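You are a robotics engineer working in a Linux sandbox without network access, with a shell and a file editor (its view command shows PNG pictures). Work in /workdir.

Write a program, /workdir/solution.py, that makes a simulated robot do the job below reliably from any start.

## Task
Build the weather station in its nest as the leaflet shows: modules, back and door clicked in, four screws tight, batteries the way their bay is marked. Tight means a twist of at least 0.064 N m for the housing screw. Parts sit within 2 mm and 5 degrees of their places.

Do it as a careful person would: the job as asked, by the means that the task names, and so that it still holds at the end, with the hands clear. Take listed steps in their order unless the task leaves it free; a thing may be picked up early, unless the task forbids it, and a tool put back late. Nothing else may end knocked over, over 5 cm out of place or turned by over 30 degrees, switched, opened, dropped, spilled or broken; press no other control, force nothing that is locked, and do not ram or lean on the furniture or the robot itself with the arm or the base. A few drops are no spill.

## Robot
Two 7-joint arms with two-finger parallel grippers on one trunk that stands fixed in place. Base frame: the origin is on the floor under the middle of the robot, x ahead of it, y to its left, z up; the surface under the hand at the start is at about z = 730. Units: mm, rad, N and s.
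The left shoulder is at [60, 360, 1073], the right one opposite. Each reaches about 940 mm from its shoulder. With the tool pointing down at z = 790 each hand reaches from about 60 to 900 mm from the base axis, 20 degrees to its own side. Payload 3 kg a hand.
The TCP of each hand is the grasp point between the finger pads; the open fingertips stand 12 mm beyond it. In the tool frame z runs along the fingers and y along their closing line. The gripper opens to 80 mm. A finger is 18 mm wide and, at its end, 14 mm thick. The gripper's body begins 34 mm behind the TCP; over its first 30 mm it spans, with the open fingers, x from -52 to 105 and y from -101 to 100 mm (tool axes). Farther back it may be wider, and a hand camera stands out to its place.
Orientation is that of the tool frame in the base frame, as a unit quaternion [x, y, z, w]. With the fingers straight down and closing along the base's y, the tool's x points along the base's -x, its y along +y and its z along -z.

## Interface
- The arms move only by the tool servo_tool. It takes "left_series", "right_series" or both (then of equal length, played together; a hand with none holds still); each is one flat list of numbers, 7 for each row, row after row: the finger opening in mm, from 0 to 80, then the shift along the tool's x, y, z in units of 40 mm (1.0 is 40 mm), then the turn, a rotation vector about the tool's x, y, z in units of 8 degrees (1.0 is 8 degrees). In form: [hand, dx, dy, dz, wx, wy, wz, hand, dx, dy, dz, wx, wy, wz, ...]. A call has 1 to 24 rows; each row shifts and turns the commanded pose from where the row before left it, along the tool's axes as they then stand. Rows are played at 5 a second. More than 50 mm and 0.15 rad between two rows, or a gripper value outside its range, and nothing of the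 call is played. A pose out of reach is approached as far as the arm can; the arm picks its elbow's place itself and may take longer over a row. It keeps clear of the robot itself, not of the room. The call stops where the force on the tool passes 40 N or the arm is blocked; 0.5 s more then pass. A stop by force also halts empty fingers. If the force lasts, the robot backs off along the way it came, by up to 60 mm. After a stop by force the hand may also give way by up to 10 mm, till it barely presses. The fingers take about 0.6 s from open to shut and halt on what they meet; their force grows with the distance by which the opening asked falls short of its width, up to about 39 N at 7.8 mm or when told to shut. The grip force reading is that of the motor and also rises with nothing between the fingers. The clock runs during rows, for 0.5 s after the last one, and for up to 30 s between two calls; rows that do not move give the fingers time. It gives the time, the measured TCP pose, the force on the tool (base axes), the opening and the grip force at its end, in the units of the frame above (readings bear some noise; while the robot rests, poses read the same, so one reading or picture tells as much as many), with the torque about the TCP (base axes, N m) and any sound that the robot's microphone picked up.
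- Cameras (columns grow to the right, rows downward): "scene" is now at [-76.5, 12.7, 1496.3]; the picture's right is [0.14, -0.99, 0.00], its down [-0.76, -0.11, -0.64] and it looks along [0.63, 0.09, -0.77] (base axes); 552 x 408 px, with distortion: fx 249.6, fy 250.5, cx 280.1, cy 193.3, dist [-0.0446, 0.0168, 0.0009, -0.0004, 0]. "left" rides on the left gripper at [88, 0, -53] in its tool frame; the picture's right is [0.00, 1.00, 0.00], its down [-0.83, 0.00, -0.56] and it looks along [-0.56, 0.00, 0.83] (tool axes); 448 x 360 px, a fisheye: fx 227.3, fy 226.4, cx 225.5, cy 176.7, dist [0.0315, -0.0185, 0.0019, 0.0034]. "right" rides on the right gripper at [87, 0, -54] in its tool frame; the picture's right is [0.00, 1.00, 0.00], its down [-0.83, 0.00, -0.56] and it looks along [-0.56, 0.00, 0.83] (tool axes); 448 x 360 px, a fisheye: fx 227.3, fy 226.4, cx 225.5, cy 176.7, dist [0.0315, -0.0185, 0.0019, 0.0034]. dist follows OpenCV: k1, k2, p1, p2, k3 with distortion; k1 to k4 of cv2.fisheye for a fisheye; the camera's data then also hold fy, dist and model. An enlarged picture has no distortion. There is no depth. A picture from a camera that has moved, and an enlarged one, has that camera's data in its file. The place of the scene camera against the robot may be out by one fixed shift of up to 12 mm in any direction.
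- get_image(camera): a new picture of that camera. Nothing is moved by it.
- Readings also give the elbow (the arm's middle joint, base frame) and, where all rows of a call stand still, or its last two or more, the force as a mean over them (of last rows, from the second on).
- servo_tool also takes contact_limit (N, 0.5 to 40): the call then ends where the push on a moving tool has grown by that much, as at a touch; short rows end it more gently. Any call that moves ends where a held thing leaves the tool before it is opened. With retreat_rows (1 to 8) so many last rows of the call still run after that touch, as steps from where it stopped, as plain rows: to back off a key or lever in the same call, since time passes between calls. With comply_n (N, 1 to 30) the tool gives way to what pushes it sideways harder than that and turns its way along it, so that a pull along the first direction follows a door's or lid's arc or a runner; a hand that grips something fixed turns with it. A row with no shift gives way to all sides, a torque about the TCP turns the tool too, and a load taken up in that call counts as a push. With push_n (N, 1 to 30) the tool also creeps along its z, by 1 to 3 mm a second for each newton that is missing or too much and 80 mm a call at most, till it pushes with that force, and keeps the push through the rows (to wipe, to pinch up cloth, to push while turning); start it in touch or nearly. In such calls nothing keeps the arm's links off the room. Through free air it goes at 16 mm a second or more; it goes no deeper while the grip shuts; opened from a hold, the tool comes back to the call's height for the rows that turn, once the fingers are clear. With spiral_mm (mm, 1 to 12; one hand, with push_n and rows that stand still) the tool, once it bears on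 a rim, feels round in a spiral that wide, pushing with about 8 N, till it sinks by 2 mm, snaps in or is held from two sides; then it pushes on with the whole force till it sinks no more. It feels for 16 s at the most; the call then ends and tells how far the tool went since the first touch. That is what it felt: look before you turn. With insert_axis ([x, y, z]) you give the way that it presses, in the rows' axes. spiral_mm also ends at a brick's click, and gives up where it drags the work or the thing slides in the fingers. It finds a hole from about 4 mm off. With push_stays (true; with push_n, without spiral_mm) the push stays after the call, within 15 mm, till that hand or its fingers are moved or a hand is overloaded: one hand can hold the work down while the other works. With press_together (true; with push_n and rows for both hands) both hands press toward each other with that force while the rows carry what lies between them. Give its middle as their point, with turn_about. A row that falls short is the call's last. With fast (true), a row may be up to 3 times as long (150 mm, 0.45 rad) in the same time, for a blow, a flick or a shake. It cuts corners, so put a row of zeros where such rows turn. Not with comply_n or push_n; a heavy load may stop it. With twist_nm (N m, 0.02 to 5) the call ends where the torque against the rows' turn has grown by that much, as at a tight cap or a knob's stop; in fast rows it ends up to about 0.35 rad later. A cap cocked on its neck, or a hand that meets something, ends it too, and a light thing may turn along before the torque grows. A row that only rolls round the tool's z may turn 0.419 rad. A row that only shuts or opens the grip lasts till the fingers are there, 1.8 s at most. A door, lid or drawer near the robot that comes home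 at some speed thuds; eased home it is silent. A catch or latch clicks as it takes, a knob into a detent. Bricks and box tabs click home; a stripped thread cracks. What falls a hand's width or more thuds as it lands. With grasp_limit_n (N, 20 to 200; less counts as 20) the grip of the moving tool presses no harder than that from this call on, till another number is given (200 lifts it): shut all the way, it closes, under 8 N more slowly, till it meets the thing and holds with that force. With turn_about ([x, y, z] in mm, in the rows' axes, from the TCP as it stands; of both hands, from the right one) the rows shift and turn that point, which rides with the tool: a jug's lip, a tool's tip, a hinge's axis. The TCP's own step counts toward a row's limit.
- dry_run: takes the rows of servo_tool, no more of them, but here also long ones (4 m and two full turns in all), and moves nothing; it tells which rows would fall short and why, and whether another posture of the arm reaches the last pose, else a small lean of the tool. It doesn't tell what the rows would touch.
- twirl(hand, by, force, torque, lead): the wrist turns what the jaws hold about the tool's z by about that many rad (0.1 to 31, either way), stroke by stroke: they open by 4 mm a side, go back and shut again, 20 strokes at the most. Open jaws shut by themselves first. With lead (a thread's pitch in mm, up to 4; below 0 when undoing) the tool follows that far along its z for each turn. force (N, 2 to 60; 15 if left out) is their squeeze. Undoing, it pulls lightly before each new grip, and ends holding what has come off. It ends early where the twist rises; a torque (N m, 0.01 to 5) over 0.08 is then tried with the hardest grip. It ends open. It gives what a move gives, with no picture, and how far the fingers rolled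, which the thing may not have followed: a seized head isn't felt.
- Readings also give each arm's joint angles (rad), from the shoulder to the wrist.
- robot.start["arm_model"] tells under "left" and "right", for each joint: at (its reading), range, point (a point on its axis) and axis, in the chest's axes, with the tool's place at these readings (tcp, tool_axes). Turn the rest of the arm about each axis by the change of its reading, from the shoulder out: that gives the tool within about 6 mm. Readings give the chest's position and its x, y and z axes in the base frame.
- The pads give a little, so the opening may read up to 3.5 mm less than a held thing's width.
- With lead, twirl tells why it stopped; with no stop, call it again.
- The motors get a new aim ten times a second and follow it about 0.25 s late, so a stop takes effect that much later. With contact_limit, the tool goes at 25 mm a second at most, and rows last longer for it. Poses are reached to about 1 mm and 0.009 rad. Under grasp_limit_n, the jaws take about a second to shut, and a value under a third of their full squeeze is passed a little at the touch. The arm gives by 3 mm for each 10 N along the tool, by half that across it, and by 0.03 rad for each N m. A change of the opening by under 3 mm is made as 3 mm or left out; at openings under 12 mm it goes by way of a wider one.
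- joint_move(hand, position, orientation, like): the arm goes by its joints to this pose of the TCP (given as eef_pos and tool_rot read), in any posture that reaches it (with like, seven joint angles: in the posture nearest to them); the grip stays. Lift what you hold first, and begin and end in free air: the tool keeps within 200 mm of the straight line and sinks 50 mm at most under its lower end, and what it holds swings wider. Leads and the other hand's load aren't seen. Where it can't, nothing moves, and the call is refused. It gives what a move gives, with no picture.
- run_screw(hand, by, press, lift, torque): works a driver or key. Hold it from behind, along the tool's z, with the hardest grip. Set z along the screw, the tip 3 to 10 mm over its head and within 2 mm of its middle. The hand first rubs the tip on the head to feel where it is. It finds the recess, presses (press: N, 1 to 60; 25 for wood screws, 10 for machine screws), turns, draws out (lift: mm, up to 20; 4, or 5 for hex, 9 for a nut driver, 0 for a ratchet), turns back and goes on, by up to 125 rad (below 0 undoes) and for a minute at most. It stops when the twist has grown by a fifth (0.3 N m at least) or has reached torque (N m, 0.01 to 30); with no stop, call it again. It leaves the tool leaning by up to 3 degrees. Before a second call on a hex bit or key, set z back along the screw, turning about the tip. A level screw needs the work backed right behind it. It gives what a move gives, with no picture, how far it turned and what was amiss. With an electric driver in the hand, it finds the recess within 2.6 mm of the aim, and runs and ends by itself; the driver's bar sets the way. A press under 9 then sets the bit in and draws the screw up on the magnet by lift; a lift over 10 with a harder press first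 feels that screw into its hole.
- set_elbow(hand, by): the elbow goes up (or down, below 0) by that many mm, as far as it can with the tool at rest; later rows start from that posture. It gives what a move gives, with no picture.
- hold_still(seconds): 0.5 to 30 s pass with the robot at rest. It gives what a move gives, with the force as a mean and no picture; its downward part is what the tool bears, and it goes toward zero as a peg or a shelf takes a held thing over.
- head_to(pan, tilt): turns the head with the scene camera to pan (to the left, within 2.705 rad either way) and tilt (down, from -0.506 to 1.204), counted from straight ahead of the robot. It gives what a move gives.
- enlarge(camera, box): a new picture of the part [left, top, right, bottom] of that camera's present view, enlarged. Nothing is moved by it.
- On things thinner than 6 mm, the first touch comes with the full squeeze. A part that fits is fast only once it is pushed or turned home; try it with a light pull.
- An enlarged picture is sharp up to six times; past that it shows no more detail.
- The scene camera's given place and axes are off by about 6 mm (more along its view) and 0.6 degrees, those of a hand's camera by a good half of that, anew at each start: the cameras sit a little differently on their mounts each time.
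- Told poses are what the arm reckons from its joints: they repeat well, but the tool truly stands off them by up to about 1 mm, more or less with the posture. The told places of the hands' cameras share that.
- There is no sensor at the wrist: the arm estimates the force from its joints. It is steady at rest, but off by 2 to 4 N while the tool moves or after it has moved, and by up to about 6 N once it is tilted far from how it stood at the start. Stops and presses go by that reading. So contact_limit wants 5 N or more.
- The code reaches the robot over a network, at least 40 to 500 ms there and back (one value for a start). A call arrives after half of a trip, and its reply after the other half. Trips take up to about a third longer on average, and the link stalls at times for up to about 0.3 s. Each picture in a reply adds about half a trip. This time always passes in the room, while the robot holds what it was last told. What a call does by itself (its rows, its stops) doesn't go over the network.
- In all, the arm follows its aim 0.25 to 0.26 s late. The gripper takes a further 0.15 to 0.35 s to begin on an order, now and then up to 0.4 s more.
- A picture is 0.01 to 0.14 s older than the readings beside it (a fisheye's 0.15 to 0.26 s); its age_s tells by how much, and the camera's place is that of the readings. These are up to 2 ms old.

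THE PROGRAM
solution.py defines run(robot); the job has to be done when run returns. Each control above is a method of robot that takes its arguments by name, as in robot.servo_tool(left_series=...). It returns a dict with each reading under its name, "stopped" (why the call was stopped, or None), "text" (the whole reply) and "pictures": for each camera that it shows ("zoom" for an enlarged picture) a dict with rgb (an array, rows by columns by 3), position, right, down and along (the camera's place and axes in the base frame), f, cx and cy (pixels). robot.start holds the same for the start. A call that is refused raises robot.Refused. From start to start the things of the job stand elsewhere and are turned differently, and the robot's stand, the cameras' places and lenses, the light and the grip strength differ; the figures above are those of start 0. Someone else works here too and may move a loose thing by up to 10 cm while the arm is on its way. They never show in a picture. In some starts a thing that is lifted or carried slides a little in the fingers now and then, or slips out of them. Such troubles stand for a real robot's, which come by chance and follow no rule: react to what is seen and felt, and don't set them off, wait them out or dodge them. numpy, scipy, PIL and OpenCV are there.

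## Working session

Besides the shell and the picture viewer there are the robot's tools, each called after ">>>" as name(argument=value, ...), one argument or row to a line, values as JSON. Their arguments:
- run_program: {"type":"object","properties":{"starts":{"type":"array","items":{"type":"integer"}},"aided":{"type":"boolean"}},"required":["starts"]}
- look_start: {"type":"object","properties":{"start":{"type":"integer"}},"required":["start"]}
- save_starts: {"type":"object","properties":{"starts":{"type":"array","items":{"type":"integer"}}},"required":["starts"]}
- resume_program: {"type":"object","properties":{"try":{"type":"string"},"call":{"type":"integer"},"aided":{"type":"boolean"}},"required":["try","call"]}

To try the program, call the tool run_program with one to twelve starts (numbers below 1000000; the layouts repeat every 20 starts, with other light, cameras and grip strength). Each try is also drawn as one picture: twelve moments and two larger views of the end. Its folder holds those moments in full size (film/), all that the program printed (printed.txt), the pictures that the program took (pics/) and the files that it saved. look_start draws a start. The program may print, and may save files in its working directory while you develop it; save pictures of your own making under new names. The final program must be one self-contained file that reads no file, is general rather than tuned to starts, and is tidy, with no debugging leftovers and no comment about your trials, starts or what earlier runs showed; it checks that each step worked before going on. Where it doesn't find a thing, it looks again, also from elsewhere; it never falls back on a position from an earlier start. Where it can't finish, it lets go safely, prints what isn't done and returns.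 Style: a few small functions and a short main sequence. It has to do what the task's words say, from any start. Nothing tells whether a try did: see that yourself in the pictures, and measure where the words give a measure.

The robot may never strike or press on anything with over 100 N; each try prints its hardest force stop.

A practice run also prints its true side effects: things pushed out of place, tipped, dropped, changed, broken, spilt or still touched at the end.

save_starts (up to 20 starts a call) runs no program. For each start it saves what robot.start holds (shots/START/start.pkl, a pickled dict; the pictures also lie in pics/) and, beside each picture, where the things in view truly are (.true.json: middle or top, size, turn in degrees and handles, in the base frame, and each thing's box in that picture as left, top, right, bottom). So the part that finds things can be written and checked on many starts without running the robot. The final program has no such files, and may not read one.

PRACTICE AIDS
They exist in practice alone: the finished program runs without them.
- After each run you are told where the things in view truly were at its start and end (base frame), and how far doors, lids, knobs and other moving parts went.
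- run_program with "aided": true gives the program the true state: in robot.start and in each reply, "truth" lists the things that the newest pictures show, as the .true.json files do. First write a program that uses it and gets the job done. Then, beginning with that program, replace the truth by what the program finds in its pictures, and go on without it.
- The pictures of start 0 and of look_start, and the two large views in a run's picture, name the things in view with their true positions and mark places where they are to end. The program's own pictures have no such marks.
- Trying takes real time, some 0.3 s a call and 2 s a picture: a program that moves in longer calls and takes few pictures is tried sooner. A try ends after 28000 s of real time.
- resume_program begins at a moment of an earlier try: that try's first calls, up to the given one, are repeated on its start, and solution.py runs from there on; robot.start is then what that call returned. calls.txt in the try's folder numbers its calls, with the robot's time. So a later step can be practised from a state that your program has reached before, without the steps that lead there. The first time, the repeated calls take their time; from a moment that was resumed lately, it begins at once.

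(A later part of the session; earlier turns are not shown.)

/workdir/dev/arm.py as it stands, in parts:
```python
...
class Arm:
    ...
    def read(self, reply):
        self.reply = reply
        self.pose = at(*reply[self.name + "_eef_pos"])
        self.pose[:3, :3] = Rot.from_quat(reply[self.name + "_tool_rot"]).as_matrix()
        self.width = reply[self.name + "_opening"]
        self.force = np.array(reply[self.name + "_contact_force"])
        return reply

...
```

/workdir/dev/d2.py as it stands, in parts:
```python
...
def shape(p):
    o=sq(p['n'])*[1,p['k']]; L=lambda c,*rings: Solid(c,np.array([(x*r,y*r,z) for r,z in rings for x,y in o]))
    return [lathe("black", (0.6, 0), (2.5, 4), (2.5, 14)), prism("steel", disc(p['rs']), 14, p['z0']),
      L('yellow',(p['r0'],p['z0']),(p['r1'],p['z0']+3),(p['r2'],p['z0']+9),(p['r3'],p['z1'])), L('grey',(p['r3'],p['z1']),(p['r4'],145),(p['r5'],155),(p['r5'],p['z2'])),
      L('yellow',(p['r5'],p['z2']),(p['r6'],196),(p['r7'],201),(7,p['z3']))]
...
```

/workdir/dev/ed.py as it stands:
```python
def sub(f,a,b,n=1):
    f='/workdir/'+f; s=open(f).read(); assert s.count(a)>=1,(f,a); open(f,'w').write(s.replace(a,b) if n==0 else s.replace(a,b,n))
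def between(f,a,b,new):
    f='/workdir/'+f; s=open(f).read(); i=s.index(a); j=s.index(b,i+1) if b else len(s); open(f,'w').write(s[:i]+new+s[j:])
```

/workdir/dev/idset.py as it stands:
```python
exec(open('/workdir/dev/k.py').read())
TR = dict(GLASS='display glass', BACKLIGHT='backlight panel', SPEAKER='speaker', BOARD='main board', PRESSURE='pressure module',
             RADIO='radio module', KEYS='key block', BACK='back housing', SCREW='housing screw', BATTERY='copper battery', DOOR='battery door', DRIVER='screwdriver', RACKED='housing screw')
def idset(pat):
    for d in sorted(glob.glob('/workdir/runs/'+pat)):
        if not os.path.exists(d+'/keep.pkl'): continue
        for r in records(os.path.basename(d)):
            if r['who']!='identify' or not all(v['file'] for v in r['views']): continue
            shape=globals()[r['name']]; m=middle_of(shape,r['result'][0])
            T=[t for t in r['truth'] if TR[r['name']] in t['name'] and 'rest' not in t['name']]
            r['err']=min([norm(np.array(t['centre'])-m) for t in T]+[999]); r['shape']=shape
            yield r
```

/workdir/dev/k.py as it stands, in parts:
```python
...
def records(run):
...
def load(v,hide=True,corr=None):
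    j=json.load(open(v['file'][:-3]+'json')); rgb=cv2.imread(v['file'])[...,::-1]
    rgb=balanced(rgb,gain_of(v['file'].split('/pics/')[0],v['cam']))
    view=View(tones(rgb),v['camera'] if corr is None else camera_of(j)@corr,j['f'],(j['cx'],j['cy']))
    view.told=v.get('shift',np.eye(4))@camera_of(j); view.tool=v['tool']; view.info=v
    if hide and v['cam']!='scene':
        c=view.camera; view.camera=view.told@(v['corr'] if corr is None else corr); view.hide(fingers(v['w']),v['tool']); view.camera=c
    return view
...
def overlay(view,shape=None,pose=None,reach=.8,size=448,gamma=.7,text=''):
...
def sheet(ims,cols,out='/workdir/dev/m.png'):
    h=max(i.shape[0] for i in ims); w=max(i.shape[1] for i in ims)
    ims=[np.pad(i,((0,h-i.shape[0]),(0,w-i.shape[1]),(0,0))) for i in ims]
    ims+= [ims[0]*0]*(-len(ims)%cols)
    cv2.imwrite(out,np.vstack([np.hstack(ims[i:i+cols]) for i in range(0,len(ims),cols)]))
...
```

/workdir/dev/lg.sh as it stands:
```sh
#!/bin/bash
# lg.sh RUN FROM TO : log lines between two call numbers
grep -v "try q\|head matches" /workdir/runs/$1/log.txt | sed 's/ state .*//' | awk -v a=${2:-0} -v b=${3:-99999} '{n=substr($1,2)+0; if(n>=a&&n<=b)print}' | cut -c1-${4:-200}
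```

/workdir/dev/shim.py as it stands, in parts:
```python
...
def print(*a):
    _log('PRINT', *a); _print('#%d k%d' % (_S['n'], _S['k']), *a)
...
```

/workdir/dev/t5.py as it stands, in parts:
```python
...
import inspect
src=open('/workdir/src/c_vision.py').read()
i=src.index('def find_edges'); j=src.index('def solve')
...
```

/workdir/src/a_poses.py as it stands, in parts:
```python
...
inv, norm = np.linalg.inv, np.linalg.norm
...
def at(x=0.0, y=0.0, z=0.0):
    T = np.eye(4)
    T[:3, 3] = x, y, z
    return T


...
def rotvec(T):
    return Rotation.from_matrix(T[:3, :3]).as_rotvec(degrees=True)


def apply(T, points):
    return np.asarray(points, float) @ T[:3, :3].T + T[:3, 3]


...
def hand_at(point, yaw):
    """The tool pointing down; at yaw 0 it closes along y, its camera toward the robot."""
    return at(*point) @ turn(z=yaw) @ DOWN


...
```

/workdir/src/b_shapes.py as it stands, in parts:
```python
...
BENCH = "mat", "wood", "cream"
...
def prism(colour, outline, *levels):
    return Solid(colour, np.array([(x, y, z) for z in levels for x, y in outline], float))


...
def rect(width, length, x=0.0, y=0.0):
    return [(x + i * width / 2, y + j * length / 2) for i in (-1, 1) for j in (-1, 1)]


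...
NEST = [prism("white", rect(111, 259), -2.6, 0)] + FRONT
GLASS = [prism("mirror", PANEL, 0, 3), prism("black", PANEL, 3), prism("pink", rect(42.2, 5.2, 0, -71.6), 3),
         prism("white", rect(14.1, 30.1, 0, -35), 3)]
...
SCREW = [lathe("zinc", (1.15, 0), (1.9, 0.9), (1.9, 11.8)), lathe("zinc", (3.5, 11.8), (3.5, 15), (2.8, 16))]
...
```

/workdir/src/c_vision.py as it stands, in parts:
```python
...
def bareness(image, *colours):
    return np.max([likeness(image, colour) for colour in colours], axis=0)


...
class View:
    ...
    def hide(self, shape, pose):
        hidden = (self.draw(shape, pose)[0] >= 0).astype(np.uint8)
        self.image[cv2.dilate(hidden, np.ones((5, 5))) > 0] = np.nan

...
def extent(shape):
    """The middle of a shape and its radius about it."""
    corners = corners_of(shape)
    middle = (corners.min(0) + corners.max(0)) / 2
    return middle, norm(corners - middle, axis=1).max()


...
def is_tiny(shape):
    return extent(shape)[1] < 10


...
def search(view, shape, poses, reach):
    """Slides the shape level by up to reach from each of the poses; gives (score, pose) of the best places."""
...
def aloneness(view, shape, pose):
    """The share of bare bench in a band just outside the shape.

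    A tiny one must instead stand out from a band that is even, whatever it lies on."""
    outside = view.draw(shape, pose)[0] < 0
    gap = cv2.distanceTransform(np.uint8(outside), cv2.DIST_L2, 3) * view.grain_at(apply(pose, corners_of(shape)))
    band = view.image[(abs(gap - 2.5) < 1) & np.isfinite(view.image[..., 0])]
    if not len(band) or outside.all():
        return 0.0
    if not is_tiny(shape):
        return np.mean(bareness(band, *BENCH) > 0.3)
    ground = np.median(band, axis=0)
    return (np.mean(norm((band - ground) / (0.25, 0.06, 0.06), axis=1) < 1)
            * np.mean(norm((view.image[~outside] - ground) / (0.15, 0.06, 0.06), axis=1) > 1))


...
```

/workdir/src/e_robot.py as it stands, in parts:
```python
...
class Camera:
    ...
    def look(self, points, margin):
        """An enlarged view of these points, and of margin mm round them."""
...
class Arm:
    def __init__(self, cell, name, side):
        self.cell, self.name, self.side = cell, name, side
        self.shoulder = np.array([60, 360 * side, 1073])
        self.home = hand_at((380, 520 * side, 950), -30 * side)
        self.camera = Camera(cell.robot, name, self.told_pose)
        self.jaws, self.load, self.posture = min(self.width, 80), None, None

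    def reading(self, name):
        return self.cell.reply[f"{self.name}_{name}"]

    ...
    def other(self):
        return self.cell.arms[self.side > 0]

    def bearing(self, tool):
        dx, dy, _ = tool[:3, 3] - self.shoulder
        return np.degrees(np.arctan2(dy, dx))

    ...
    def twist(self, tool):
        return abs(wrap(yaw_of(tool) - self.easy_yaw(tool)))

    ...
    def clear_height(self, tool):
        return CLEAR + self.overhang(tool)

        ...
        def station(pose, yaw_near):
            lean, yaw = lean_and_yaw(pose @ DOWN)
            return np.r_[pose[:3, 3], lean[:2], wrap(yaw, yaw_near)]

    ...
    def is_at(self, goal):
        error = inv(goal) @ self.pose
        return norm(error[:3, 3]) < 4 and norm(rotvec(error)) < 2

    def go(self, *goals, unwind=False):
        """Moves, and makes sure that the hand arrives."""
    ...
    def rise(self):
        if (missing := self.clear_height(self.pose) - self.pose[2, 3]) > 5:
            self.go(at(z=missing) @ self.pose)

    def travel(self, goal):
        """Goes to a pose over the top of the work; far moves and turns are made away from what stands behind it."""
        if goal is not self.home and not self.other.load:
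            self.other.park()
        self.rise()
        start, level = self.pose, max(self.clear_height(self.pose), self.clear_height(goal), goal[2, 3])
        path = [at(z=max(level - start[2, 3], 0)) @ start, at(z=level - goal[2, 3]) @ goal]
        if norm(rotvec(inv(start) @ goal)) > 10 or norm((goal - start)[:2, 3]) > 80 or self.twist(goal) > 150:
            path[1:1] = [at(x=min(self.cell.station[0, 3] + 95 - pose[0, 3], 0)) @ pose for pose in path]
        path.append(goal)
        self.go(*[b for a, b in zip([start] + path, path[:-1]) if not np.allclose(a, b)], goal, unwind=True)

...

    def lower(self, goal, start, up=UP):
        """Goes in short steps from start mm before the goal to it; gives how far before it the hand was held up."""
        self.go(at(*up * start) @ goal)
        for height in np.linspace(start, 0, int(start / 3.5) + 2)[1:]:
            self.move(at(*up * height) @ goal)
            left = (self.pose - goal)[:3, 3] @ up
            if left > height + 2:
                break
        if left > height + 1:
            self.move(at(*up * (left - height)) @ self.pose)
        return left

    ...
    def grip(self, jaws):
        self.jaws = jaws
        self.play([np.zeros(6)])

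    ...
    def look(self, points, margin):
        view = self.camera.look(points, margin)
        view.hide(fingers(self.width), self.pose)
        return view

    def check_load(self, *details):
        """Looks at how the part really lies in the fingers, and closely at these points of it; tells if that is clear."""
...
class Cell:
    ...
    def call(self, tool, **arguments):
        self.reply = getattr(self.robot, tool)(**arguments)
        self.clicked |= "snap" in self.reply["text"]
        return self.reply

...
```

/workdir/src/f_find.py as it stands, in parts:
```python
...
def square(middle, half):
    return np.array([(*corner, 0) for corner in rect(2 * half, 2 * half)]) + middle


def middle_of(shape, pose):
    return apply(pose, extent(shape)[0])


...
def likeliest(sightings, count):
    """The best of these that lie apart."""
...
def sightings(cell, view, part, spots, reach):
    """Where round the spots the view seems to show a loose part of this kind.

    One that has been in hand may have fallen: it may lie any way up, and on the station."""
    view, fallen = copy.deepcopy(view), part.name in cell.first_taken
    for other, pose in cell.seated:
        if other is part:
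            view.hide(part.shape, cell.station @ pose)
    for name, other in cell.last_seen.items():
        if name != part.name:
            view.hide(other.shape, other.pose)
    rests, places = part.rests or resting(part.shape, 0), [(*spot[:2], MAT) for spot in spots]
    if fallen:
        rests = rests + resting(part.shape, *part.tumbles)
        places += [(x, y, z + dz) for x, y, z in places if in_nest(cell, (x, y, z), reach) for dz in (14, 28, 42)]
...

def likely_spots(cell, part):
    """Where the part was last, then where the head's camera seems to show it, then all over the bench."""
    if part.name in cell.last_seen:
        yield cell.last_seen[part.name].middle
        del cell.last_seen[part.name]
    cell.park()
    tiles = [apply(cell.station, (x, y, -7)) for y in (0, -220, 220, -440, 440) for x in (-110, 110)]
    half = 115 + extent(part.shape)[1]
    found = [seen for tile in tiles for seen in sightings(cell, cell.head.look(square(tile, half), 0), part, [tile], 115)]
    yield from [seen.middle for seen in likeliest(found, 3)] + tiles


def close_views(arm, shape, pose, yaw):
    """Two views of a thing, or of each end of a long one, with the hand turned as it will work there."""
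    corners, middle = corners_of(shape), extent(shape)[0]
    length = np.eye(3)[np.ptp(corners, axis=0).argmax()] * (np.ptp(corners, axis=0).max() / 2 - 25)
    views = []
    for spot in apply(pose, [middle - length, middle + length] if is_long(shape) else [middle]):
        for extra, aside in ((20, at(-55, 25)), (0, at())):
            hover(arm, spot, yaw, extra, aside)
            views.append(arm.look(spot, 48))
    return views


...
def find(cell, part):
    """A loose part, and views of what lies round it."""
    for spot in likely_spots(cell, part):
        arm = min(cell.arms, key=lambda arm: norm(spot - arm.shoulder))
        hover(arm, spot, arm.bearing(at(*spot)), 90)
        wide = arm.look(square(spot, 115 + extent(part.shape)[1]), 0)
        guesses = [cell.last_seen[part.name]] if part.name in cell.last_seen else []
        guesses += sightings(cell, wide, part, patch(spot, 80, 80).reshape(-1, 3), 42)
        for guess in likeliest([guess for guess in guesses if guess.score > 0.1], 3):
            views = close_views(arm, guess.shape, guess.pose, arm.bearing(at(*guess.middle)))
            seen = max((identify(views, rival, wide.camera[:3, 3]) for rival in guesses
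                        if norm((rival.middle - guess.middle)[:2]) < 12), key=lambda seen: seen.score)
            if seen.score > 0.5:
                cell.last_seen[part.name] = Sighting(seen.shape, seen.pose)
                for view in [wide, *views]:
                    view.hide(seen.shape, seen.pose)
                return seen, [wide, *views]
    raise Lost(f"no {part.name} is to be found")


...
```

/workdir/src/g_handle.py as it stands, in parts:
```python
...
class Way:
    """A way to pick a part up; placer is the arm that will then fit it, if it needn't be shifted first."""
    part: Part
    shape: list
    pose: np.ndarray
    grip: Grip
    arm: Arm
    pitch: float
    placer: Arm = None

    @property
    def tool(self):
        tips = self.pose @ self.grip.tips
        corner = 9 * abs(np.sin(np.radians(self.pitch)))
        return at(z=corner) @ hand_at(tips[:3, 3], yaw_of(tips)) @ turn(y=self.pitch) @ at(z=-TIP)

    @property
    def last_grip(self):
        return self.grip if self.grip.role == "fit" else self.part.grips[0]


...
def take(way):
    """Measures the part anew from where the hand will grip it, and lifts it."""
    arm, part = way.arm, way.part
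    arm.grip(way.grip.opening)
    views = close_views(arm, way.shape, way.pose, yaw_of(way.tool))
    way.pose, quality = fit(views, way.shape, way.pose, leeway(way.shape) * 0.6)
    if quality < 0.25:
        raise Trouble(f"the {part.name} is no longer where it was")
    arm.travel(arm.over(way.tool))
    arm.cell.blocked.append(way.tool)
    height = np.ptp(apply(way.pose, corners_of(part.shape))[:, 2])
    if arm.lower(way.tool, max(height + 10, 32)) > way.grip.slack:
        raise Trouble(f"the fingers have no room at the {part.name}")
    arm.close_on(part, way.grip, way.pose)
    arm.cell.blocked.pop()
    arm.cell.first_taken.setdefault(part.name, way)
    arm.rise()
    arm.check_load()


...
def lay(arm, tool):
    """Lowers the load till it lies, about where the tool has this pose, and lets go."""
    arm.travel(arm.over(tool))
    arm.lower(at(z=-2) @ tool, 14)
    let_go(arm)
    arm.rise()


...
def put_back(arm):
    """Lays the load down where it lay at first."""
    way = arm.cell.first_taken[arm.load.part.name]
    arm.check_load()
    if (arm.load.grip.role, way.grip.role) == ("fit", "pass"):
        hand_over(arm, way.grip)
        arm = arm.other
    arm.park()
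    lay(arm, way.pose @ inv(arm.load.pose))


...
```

View /workdir/dev/m.png

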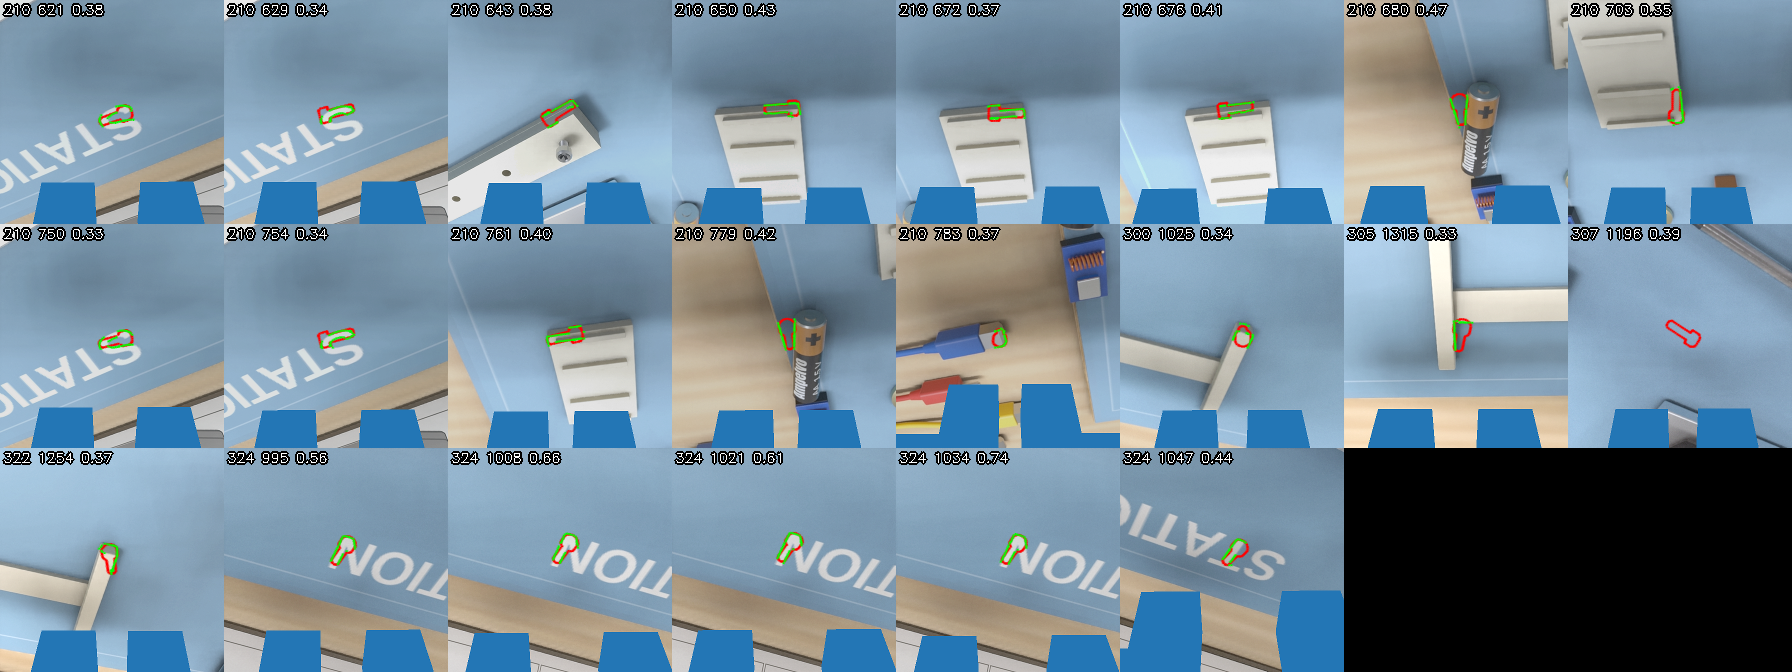

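```bash
cd /workdir && cat runs/05[78]_*/log.txt | grep "identify" | python3 -c "
import sys,re,numpy as np
D={}
for l in sys.stdin:
    m=re.search(r'identify \w+ (\w+) s([\d.]+) q([\d.]+)',l)
    if m and float(m[3])>.55 and float(m[2])>0: D.setdefault(m[1],[]).append(float(m[2]))
for k,v in D.items(): print(k,len(v),np.percentile(v,[0,5,10,50,90]).round(2))
"
cat > /tmp/e3.py <<'E'
exec(open('/workdir/dev/ed.py').read())
sub('src/c_vision.py','''    """The share of bare bench in a band just outside the shape.

    A tiny one must instead stand out from a band that is even, whatever it lies on."""''','''    """From 0 to 1: how bare the bench is in a band just outside the shape.

    A tiny one must instead stand out from a band that is even, whatever it lies on, and not be white print."""''')
sub('src/c_vision.py','''        return np.mean(bareness(band, *BENCH) > 0.3)
    ground = np.median(band, axis=0)
    return (np.mean(norm((band - ground) / (0.25, 0.06, 0.06), axis=1) < 1)
            * np.mean(norm((view.image[~outside] - ground) / (0.15, 0.06, 0.06), axis=1) > 1))''','''        return np.sqrt(np.mean(bareness(band, *BENCH) > 0.3))
    ground, inside = np.median(band, axis=0), view.image[~outside]
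    even = np.mean(norm((band - ground) / (0.25, 0.06, 0.06), axis=1) < 1)
    distinct = np.mean(norm((inside - ground) / (0.15, 0.06, 0.06), axis=1) > 1)
    return even * min(distinct, 2 * np.mean(bareness(inside, "white", "cream") < 0.3) - 0.4)''')
sub('src/b_shapes.py','''GLASS = [''','''FLOOR = [prism("black", rect(130, 1600, -273), -15)]
GLASS = [''')
sub('src/f_find.py','''    view, fallen = copy.deepcopy(view), part.name in cell.first_taken
''','''    view, fallen = copy.deepcopy(view), part.name in cell.first_taken
    view.hide(FLOOR, at(*cell.station[:3, 3]))
''')
between('src/f_find.py','def likely_spots','def close_views','''def likely_spots(cell, part):
    """Where the part was last, then where the head's camera seems to show it, then all over the bench.

    That camera hardly shows a tiny part, which is first looked for in front of the station."""
    if part.name in cell.last_seen:
        yield cell.last_seen[part.name].middle
        del cell.last_seen[part.name]
    tiles = [apply(cell.station, (x, y, -7)) for y in (0, -220, 220, -440, 440) for x in (-110, 110)]
    if is_tiny(part.shape):
        yield tiles[0]
    cell.park()
    views = [cell.head.look(square(tile, 115 + extent(part.shape)[1]), 0) for tile in tiles]
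    found = [seen for view, tile in zip(views, tiles) for seen in sightings(cell, view, part, [tile], 115)]
    yield from [seen.middle for seen in likeliest(found, 3)] + tiles


''')
sub('src/e_robot.py','''        self.home = hand_at((380, 520 * side, 950), -30 * side)
''','')
sub('src/e_robot.py','''    def bearing(self''','''    @property
    def wound_up(self):
        """Whether the shoulder's joints have drifted far from the posture that they first had at home."""
        return abs(self.reading("joint angles")[2] - self.posture[2]) > 0.6

    def bearing(self''')
between('src/e_robot.py','    def travel(self','    def lower(self','''    def in_the_open(self, tool):
        """That pose, moved away from what stands behind the work, and with a load also from the bench's edge."""
        x = tool[0, 3] - self.cell.station[0, 3]
        return at(x=np.clip(x, -100 if self.load else None, 95) - x) @ tool

    def fly(self, goal):
        """Goes to a pose over the top of the work; far moves and turns are made in the open."""
        self.rise()
        start, level = self.pose, max(self.clear_height(self.pose), self.clear_height(goal), goal[2, 3])
        path = [at(z=max(level - start[2, 3], 0)) @ start, at(z=level - goal[2, 3]) @ goal, goal]
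        if norm(rotvec(inv(start) @ goal)) > 10 or norm((goal - start)[:2, 3]) > 80 or self.twist(goal) > 150:
            path[1:2] = map(self.in_the_open, path)
        self.go(*[b for a, b in zip([start] + path, path) if not np.allclose(a, b)] or [goal], unwind=True)

    def travel(self, goal):
        if not self.other.load:
            self.other.park()
        self.fly(goal)

    def park(self):
        """Takes the hand out of the way, and unwinds the shoulder there."""
        home = self.in_the_open(hand_at((380, 520 * self.side, 950), -30 * self.side))
        if not self.is_at(home):
            self.fly(home)
        self.posture = self.posture or list(self.reading("joint angles"))
        if self.wound_up:
            with contextlib.suppress(self.cell.robot.Refused):
                self.cell.call("joint_move", hand=self.name, position=self.reading("eef_pos"),
                               orientation=self.reading("tool_rot"), like=self.posture)

''')
sub('src/g_handle.py','''    arm.check_load()
    if (arm.load.grip.role''','''    if arm.wound_up:
        arm.park()
    arm.check_load()
    if (arm.load.grip.role''')
sub('src/g_handle.py','''    arm.park()
    lay(arm''','''    lay(arm''')
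E
python3 /tmp/e3.py; grep -n "home" src/*.py dev/shim.py | grep -v click_home; grep -n "wound_up" -B3 -A3 src/g_handle.py; grep -h POSTURE runs/058*/log.txt | awk '{print $4, $5,$6,$7,$8}' | head -40
```

```text
GLASS 27 [0.2  0.2  0.21 0.29 0.34]
BACKLIGHT 57 [0.17 0.25 0.27 0.31 0.41]
SPEAKER 23 [0.25 0.29 0.31 0.39 0.49]
BOARD 23 [0.12 0.12 0.13 0.18 0.28]
KEYS 59 [0.18 0.23 0.25 0.37 0.56]
RADIO 39 [0.18 0.26 0.3  0.37 0.47]
PRESSURE 39 [0.2  0.26 0.26 0.36 0.49]
BACK 23 [0.11 0.2  0.21 0.4  0.54]
DRIVER 73 [0.15 0.18 0.19 0.24 0.32]
SCREW 132 [0.1  0.15 0.18 0.31 0.43]
RACKED 29 [0.14 0.17 0.19 0.27 0.31]
BATTERY 52 [0.2  0.22 0.25 0.35 0.43]
DOOR 19 [0.44 0.44 0.46 0.54 0.6 ]
src/d_parts.py:88:    """A part's pose on its base, and where the fingertips are when they have clicked it home."""
src/e_robot.py:89:        """Whether the shoulder's joints have drifted far from the posture that they first had at home."""
src/e_robot.py:203:        home = self.in_the_open(hand_at((380, 520 * self.side, 950), -30 * self.side))
src/e_robot.py:204:        if not self.is_at(home):
src/e_robot.py:205:            self.fly(home)
src/g_handle.py:255:    """Presses a part home with the shut fingers."""
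src/g_handle.py:263:        raise Trouble("it does not click home")
202-def put_back(arm):
203-    """Lays the load down where it lay at first."""
204-    way = arm.cell.first_taken[arm.load.part.name]
205:    if arm.wound_up:
206-        arm.park()
207-    arm.check_load()
208-    if (arm.load.grip.role, way.grip.role) == ("fit", "pass"):
right [ 380.3 -520.6 948.9]
right [ 379.5 -520.9 948.4]
right [ 380. -519.8 949.7]
right [ 380.9 -519.9 952.9]
left [380.4 520.5 951.1] lean[
right [ 378.2 -519.5 950.4]
right [ 379.7 -520.2 949.2]
left [380.7 519.8 951.3] lean[
right [ 378.6 -520. 953.5]
left [381.6 520.4 950.6] lean[0.1
right [ 380.1 -519.9 949.1]
left [381.1 520.1 950.4] lean[
right [ 380.1 -519.9 950.1]
right [ 380. -520.3 950.1]
right [ 381.2 -520.8 948.7]
right [ 379.6 -520.5 949.8]
left [377.9 518.7 952. ]
left [566.8 72.4 928.4] lean[-89.7
left [379.4 519.2 951. ]
right [ 378.9 -519.5 949.6]
```

```bash
cd /workdir && python3 - <<'E'
exec(open('/workdir/dev/ed.py').read())
sub('src/f_find.py','''        for guess in likeliest([guess for guess in guesses if guess.score > 0.1], 3):''','''        least = 0.1 if is_tiny(part.shape) else 0.07
        for guess in likeliest([guess for guess in guesses if guess.score > least], 3):''')
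E
dev/lg.sh 058_start312 865 935 190; echo; dev/lg.sh 058_start312 1040 1125 190; echo; dev/lg.sh 058_start322 1085 1135 190; echo; dev/lg.sh 058_start322 1275 1360 190
```

```text
#868 1516s   identify right SCREW s0.40 q1.30 [436.6  18.8 739.7] lean[ 38.2 -70.4] yaw-61.5 TRUE d=[0.7 0.1 0.1] yaw-29.0 tilt80
#868 1516s   identify right RACKED s0.12 q0.44 [423.2  11.9 734. ] lean[-0.  0.] yaw-4.3 TRUE d=[-5.8 -3.1  4.5] yaw-29.0 tilt80
#872 1523s   fit locate BACK q0.75 moved [-0.2 -0.7 -0.2] [-0.1  0.1  0.5] [518.7  24.4 756. ] lean[-0.2 -0.2] yaw0.5 TRUE d=[0.7 0.5 0. ] yaw-90.0 tilt0
#872 1523s  TAKE screw pass left pitch 0 placer right twist 65 stretch 436 open 13
#878 1538s   fit take SCREW q0.43 moved [-0.4  0.3 -0. ] [ 0. -0.  4.] [435.9  19.5 739.7] lean[ 43.  -67.6] yaw-57.5 TRUE d=[0.2 0.3 0.1] yaw-29.0 tilt80
#889 1555s   lower left left 10.9 err [-0.1 -0.3 11.1] [ 0.1 -0.2 -0.2] [437.5  20.3 761.2] lean[ 0.1 -0.2] yaw-148 F [-0.7, -1.6, 6.0]
#889 1555s PRINT Trying again: the fingers have no room at the screw.
#890 1557s MOUNT 9 screw
#892 1562s   hand matches 0.27[429.  15.] 0.24[419. -45.] 0.19[418. 118.] 0.04[551.  98.]
#896 1569s   identify left SCREW s0.00 q0.84 [436.5  18.5 739.7] lean[ 38.  -70.5] yaw-61.7 TRUE d=[ 0.6 -0.2  0.1] yaw-29.0 tilt80
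#896 1569s   identify left SCREW s0.27 q0.98 [436.5  18.5 739.7] lean[ 37.9 -70.5] yaw-61.7 TRUE d=[ 0.6 -0.2  0.1] yaw-29.0 tilt80
#896 1569s   identify left RACKED s0.10 q0.19 [422.8  16.1 742. ] lean[0. 0.] yaw8.3 TRUE d=[-6.2  1.1 12.5] yaw-29.0 tilt80
#898 1576s  TAKE screw shift left pitch 0 placer None twist 26 stretch 433 open 25
#903 1586s   fit take SCREW q0.65 moved [0.  0.3 0. ] [-0.   0.   0.2] [436.6  18.9 739.7] lean[ 38.2 -70.3] yaw-61.5 TRUE d=[0.6 0.1 0.1] yaw-29.0 tilt80
#915 1605s   lower left left -0.4 err [ 0.1  0.4 -0.4] [0.2 0.1 0.2] [429.6  15.4 750.6] lean[0.2 0.1] yaw-61 F [0.6, -0.1, 0.4]
#916 1606s   gripped left screw shift w 15.0 slip [-0.3  0.  -0.4] [ 0.  -0.2  0. ]
#918 1608s   fit check_load SCREW q0.58 moved [-0.1 -0.  -0.6] [-0.3 -0.9  0.4]
#918 1608s     slip [-0.5  0.  -1. ] [-0.3 -1.1  0.4] w 15.0 TRUE d=[ 0.3 -0.5 -0.1] yaw-48.0 tilt86
#926 1622s   lower left left 1.7 err [0.1 0.1 1.8] [-0.1  0.   0.2] [ 520.6 -175.5  750.7] lean[ 1. -0.] yaw-94 F [0.7, -0.8, 1.7]
#931 1635s   hand matches 0.49[ 521. -176.] 0.33[422. -56.] 0.27[423. -67.] 0.22[424. -78.]
#935 1646s   identify right SCREW s0.00 q1.12 [ 528.5 -176.4  740.5] lean[ -6.7 -80. ] yaw-94.7 TRUE d=[-0.3  0.2  0.8] yaw-62.0 tilt80
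#935 1646s   identify right SCREW s0.49 q1.19 [ 528.9 -176.3  739.7] lean[ -5.8 -79.8] yaw-94.2 TRUE d=[0.  0.3 0.1] yaw-62.0 tilt80
#935 1646s   identify right SCREW s0.22 q0.39 [ 514.9 -176.   738. ] lean[0.1 0. ] yaw20.4 TRUE d=[-6.1 -0.   5. ] yaw-62.0 tilt80
#935 1646s   identify right SCREW s0.18 q0.44 [ 516.  -175.3  754. ] lean[  87.3 -157.4] yaw-131.6 TRUE d=[-5.   0.7  5. ] yaw-62.0 tilt80
#935 1646s   identify right RACKED s0.17 q0.46 [ 513.6 -175.6  734. ] lean[0. 0.] yaw18.1 TRUE d=[-7.3  0.4  4.5] yaw-62.0 tilt80

#1040 1873s   identify right SCREW s0.38 q1.05 [427.7 -45.7 739.7] lean[ -5.3 -79.8] yaw-93.8 TRUE d=[-0.1 -0.2  0.1] yaw-62.0 tilt80
#1040 1873s   identify right RACKED s0.13 q0.41 [412.8 -45.3 734. ] lean[-0.  0.] yaw20.8 TRUE d=[-7.2 -0.3  4.5] yaw-62.0 tilt80
#1045 1886s   fit locate BACK q0.82 moved [ 0.5 -0.2  0.4] [ 0.1 -0.  -0.4] [519.2  24.1 756.4] lean[-0.2 -0.2] yaw0.0 TRUE d=[0.2 0.2 0.4] yaw-90.0 tilt0
#1045 1886s  TAKE screw pass right pitch 0 placer left twist 91 stretch 414 open 13
#1051 1902s   fit take SCREW q0.42 moved [ 0.4  0.5 -0. ] [ 0.  -0.   4.1] [428.2 -44.6 739.7] lean[  0.4 -80. ] yaw-89.7 TRUE d=[0.3 0.3 0.1] yaw-62.0 tilt80
#1063 1920s   lower right left 0.3 err [0.1 0.2 0.3] [-0.   0.2  0.1] [430.2 -44.4 750.5] lean[-0.   0.2] yaw-180 F [1.2, 2.9, -0.1]
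#1064 1922s   gripped right screw pass w 1.7 slip [0.1 0.  0.3] [-0.   0.3  0. ]
#1066 1924s   fit check_load SCREW q0.00 moved [0. 0. 0.] [-0. -0. -0.]
#1066 1924s     slip [0.1 0.  0.3] [-0.   0.3  0. ] w 1.7 TRUE d=[ 0.6  0.4 -0.3] yaw-70.0 tilt81
#1078 1950s   lower left left 0.7 err [ 0.1 -0.1  0.7] [ 0.1  0.1 -0.3] [419.1  -6.1 956.1] lean[10.3 -0.1] yaw-91 F [1.0, -1.1, 2.0]
#1079 1951s   gripped left screw fit w 6.1 slip [-0.   0.   0.8] [ 0.  -0.1  0. ]
#1085 1965s   fit check_load SCREW q0.39 moved [ 0.1 -0.1  2.4] [ 0.1 -3.4  0. ]
#1085 1965s     slip [ 0.3 -0.   3.3] [ 0.1 -3.5  0. ] w 6.1 TRUE d=[-0.  -0.9 -4.2] yaw-103.0 tilt1
#1085 1965s PRINT Trying again: the screw has slid in the fingers.
#1094 1985s   lower left left 0.2 err [ 1.1 -0.8  0.2] [-0.1  0.1  0.1] [ 520.4 -176.7  764.3] lean[ 3.3 -0.2] yaw-94 F [0.2, -1.6, 1.4]
#1096 1988s MOUNT 10 screw
#1099 1997s   hand matches 0.40[ 520. -175.] 0.14[ 422. -239.] 0.12[ 592. -281.] 0.11[ 592. -201.]
#1103 2008s   identify right SCREW s0.00 q0.85 [ 521.1 -174.7  737.3] lean[-0.2  0.2] yaw173.5 TRUE d=[ 1.1  0.3 -0.7] yaw-123.0 tilt0
#1103 2008s   identify right SCREW s0.40 q1.13 [ 520.9 -174.8  738. ] lean[-0.   0.1] yaw18.8 TRUE d=[0.9 0.2 0. ] yaw-123.0 tilt0
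#1103 2008s   identify right SCREW s0.27 q0.64 [ 522.6 -175.1  754. ] lean[179.  -17.4] yaw-11.7 TRUE d=[ 2.6 -0.1  0. ] yaw-123.0 tilt0
#1103 2008s   identify right SCREW s0.27 q0.52 [ 509.8 -179.2  747.7] lean[-29.   74.5] yaw111.3 TRUE d=[-2.9 -1.3  3.1] yaw-123.0 tilt0
#1103 2008s   identify right RACKED s0.12 q0.40 [ 519.5 -174.6  742. ] lean[-0.  0.] yaw3.7 TRUE d=[-0.5  0.4  7.5] yaw-123.0 tilt0
#1107 2017s   fit locate BACK q0.85 moved [ 0.1  0.3 -0.2] [ 0.1  0.  -0.1] [519.3  24.4 756.2] lean[-0.1 -0.1] yaw-0.0 TRUE d=[0.3 0.5 0.2] yaw-90.0 tilt0
#1107 2017s  TAKE screw fit right pitch 0 placer right twist 12 stretch 422 open 17
#1112 2026s   fit take SCREW q0.70 moved [-0.  -0.1  0. ] [-0.   0.  -0.4] [ 520.8 -174.9  738. ] lean[-0.1  0.1] yaw-11.6 TRUE d=[0.8 0.1 0. ] yaw-123.0 tilt0
#1124 2044s   lower right left 0.4 err [ 0.8 -0.   0.4] [-0.1  0.1  0.2] [ 521.6 -174.9  762.3] lean[-0.1  0.1] yaw79 F [1.4, 1.4, -1.0]
#1125 2045s   gripped right screw fit w 5.9 slip [-0.2  0.   0.4] [-0.   0.1  0. ]

#1086 1442s MOUNT 10 screw
#1088 1450s   POSTURE right [ 380.1 -519.9  950.1] lean[0.1 0. ] yaw30 [-2.592, 0.731, 2.044, 2.763, -0.815, 0.955, -0.393] [-58.1, -518.0, 1332.9]
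#1089 1455s     joint_move right  [380.2, -519.8, 949.8] F [-0.4, -1.1, -3.7] T [-0.02, -0.25, -0.32] 
#1101 1470s   hand matches 0.25[418. 117.] 0.08[429. 165.] 0.07[406. 157.] 0.05[517.  35.]
#1105 1476s   identify left RACKED s0.25 q1.06 [418.2 117.2 742. ] lean[0. 0.] yaw22.3 TRUE d=[0.2 0.2 3.5] yaw-90.0 tilt0
#1105 1476s   identify left SCREW s0.08 q0.30 [413.5 126.8 747.7] lean[68.8 40.7] yaw30.6 TRUE d=[-0.5  3.  -0.9] yaw-90.0 tilt0
#1109 1482s   fit locate BACK q0.83 moved [-0.4 -0.2 -0.5] [ 0.1 -0.  -0.3] [517.1  25.3 755.7] lean[-0.  -0.1] yaw-0.5 TRUE d=[ 0.1 -0.7 -0.3] yaw-90.0 tilt0
#1109 1482s  TAKE screw fit left pitch 0 placer left twist 11 stretch 359 open 17
#1114 1487s   fit take RACKED q0.77 moved [-0.3  0.1  0. ] [-0.  -0.   0.6] [417.9 117.3 742. ] lean[0. 0.] yaw-157.1 TRUE d=[-0.1  0.3  3.5] yaw-90.0 tilt0
#1126 1500s   lower left left 0.3 err [ 0.5 -0.8  0.3] [0.1 0.1 0.2] [418.4 116.5 766.1] lean[0.1 0.1] yaw-67 F [0.9, 0.0, -0.6]
#1127 1502s   gripped left screw fit w 5.9 slip [0.8 0.  0.3] [ 0.  -0.1  0. ]
#1129 1503s   fit check_load SCREW q0.51 moved [ 0.   0.2 -0.8] [-0.1  0.8 -0. ]
#1129 1503s     slip [ 0.8  0.1 -0.5] [-0.1  0.7 -0. ] w 5.9 TRUE d=[-0.3 -0.2  0.5] yaw-90.0 tilt0
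#1131 1505s   fit check_load SCREW q0.35 moved [0.2 0.  3.1] [ 0.  -0.7  0. ]
#1131 1505s     slip [1.1 0.  3.4] [ 0.  -0.8  0. ] w 5.9 TRUE d=[-0.4 -0.1 -3.6] yaw-98.0 tilt1
#1131 1505s PRINT Trying again: the screw has slid in the fingers.

#1278 1749s   identify right SCREW s0.37 q0.30 [ 512.5 -186.2  747.7] lean[-74.3  29.5] yaw158.3 TRUE d=[-1.6 -4.9  3.1] yaw-159.0 tilt0
#1278 1749s   identify right RACKED s0.14 q0.57 [ 515.4 -174.   742. ] lean[-0.  0.] yaw27.6 TRUE d=[-1.6 -0.   7.5] yaw-159.0 tilt0
#1282 1756s   fit locate BACK q0.88 moved [ 0.3 -0.3 -0.1] [0.1 0.1 0.1] [517.5  25.2 755.7] lean[ 0.2 -0. ] yaw-0.4 TRUE d=[ 0.5  0.2 -0.3] yaw-91.0 tilt0
#1282 1756s  TAKE screw fit right pitch 0 placer right twist 10 stretch 416 open 17
#1287 1762s   fit take RACKED q0.43 moved [ 0.3 -0.8 -0. ] [-0. -0. -3.] [ 515.7 -174.8  742. ] lean[-0.  0.] yaw-35.4 TRUE d=[-1.3 -0.8  7.5] yaw-159.0 tilt0
#1299 1775s   lower right left -0.3 err [ 0.4  1.1 -0.3] [-0.2  0.4  0.1] [ 516.1 -173.8  765.5] lean[-0.2  0.4] yaw55 F [-0.5, -0.1, -2.6]
#1300 1776s   gripped right screw fit w 5.9 slip [ 1.   0.  -0.2] [-0.  -0.4  0. ]
#1301 1777s     servo_tool right  [516.0, -175.1, 802.8] F [1.7, 1.7, -1.8] T [-0.28, 0.22, -0.44] stopped in row 2 (right hand): the held thing left the tool; the commanded pose is now the 
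#1301 1777s PRINT Trying again: the right hand was stopped: stopped in row 2 (right hand): the held thing left the tool; the commanded pose is now the measured one.
#1302 1778s MOUNT 11 screw
#1304 1781s   hand matches 0.17[ 524. -181.] 0.12[ 607. -218.] 0.11[ 591. -281.] 0.11[ 591. -201.]
#1308 1790s   identify right SCREW s0.00 q0.04 [ 513.7 -176.6  779.4] lean[0.1 0.1] yaw-35.4 TRUE d=[-9.3  3.4 46.4] yaw-123.0 tilt80
#1308 1790s   identify right SCREW s0.17 q0.75 [ 516.8 -175.1  739.7] lean[50.2 62.3] yaw51.1 TRUE d=[-0.1 -0.   0.1] yaw-123.0 tilt80
#1308 1790s   identify right SCREW s0.11 q0.39 [ 527.3 -183.2  754. ] lean[159.9 -82.5] yaw-53.9 TRUE d=[ 4.3 -3.2  5. ] yaw-123.0 tilt80
#1308 1790s   identify right SCREW s0.09 q0.52 [ 526.1 -183.4  730. ] lean[ 0. -0.] yaw5.3 TRUE d=[ 3.1 -3.4 -3. ] yaw-123.0 tilt80
#1312 1796s   fit locate BACK q0.88 moved [-0.   0.2 -0.3] [0.1 0.  0. ] [517.5  25.4 755.4] lean[0.2 0. ] yaw-0.4 TRUE d=[ 0.5  0.4 -0.6] yaw-91.0 tilt0
#1312 1796s  TAKE screw pass left pitch 0 placer right twist 56 stretch 624 open 13
#1315 1805s     joint_move right  [380.5, -519.7, 950.0] F [-0.4, 1.8, -1.1] T [-0.21, 0.01, -0.19] 
#1319 1812s   fit take SCREW q0.57 moved [0.3 0.4 0. ] [-0.  -0.  -0.6] [ 517.1 -174.6  739.7] lean[50.9 61.7] yaw50.5 TRUE d=[0.2 0.4 0.1] yaw-123.0 tilt80
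#1331 1825s   lower left left 0.3 err [-0.  -0.2  0.3] [0.1 0.1 0. ] [ 515.6 -173.5  750.5] lean[0.1 0.1] yaw-40 F [-0.2, -1.1, 2.7]
#1332 1826s   gripped left screw pass w 1.7 slip [0.1 0.  0.2] [-0.  -0.1  0. ]
#1334 1827s   fit check_load SCREW q0.00 moved [0. 0. 0.] [-0.  0. -0.]
#1334 1827s     slip [0.1 0.  0.2] [-0.  -0.1  0. ] w 1.7 TRUE d=[0.1 0.4 0.4] yaw-126.0 tilt81
#1345 1846s   lower right left -0.4 err [-0.  -0.1 -0.4] [ 0.   0.3 -0.1] [418.    4.7 954.7] lean[-9.9  0.2] yaw90 F [2.0, 1.1, -1.8]
#1346 1848s   gripped right screw fit w 5.9 slip [-0.   0.  -0.3] [0. 0. 0.]
#1352 1859s   fit check_load SCREW q0.34 moved [ 0.3 -0.1  3.2] [ 0. -1. -0.]
#1352 1859s     slip [-0.   0.  -0.3] [0. 0. 0.] w 5.9 TRUE d=[-0.1  0.  -0.5] yaw-144.0 tilt1
#1360 1868s   lower right left 1.8 err [ 0.2 -0.2  1.8] [0.2 0.1 0.1] [536.4 130.9 795.6] lean[0.4 0.1] yaw90 F [0.9, 2.9, 1.7]
```

```bash
cd /workdir && cat > dev/t13.py <<'E'
exec(open('/workdir/dev/idset.py').read())
ims=[]; rows=[]
for d in sorted(glob.glob('/workdir/runs/05[78]*')):
    run=os.path.basename(d)
    for r in records(run):
        if r['who']=='check_load' and r['name']=='SCREW' and abs(r['guess'][2,2])>.95 and r['views'][0]['w']<7:
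            tool=r['views'][0]['tool']; T=[t for t in r['truth'] if 'housing screw' in t['name']]
            if not T: continue
            m=lambda p:middle_of(SCREW,tool@p); t=min(T,key=lambda t:norm(t['centre']-m(r['guess'])))
            e0,e1=[(m(p)-t['centre'])@tool[:3,:3] for p in (r['guess'],r['result'][0])]
            rows.append((r['result'][1],*e0,*e1))
            if abs(e1[2])>2 or abs(e0[2])>2 or norm(e0[:2])>2:
                print(run,r['n'],'q%.2f'%r['result'][1],e0,e1,t['tilt'])
                v=load(r['views'][0],hide=False); ims.append(overlay(v,SCREW,r['result'][0],size=300,text='%s %d'%(run[-3:],r['n'])))
rows=np.array(rows); print(len(rows)); ok=rows[(rows[:,0]>.35)&(abs(rows[:,6])<2)]; print(len(ok),ok.mean(0),ok.std(0))
sheet(ims[:18],6)
E
python3 dev/t13.py
```

```text
057_start304 1100 q0.70 [-0.12  0.38 -2.03] [ 0.23  0.15 -0.02] 1
057_start307 1315 q0.21 [-0.21 -0.51  2.06] [-0.27 -0.53  0.92] 1
058_start312 1085 q0.39 [-0.92 -0.19  1.72] [-0.85 -0.24  4.16] 1
058_start318 892 q0.19 [-0.49 -0.6  -0.21] [-0.43 -0.48  2.52] 1
058_start322 1131 q0.35 [-0.21 -0.45  0.54] [ 0.04 -0.45  3.61] 1
058_start322 1193 q0.19 [0.34 0.05 0.7 ] [0.62 0.21 3.57] 1
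058_start322 1352 q0.34 [-0.06  0.08  0.51] [ 0.2  -0.01  3.72] 1
058_start325 1076 q0.23 [-0.04 -0.29 -0.16] [ 0.05 -0.54  2.54] 1
133
113 [ 0.51 -0.09 -0.04 -0.   -0.06 -0.04 -0.11] [0.1  0.53 0.45 0.58 0.51 0.41 0.62]
```

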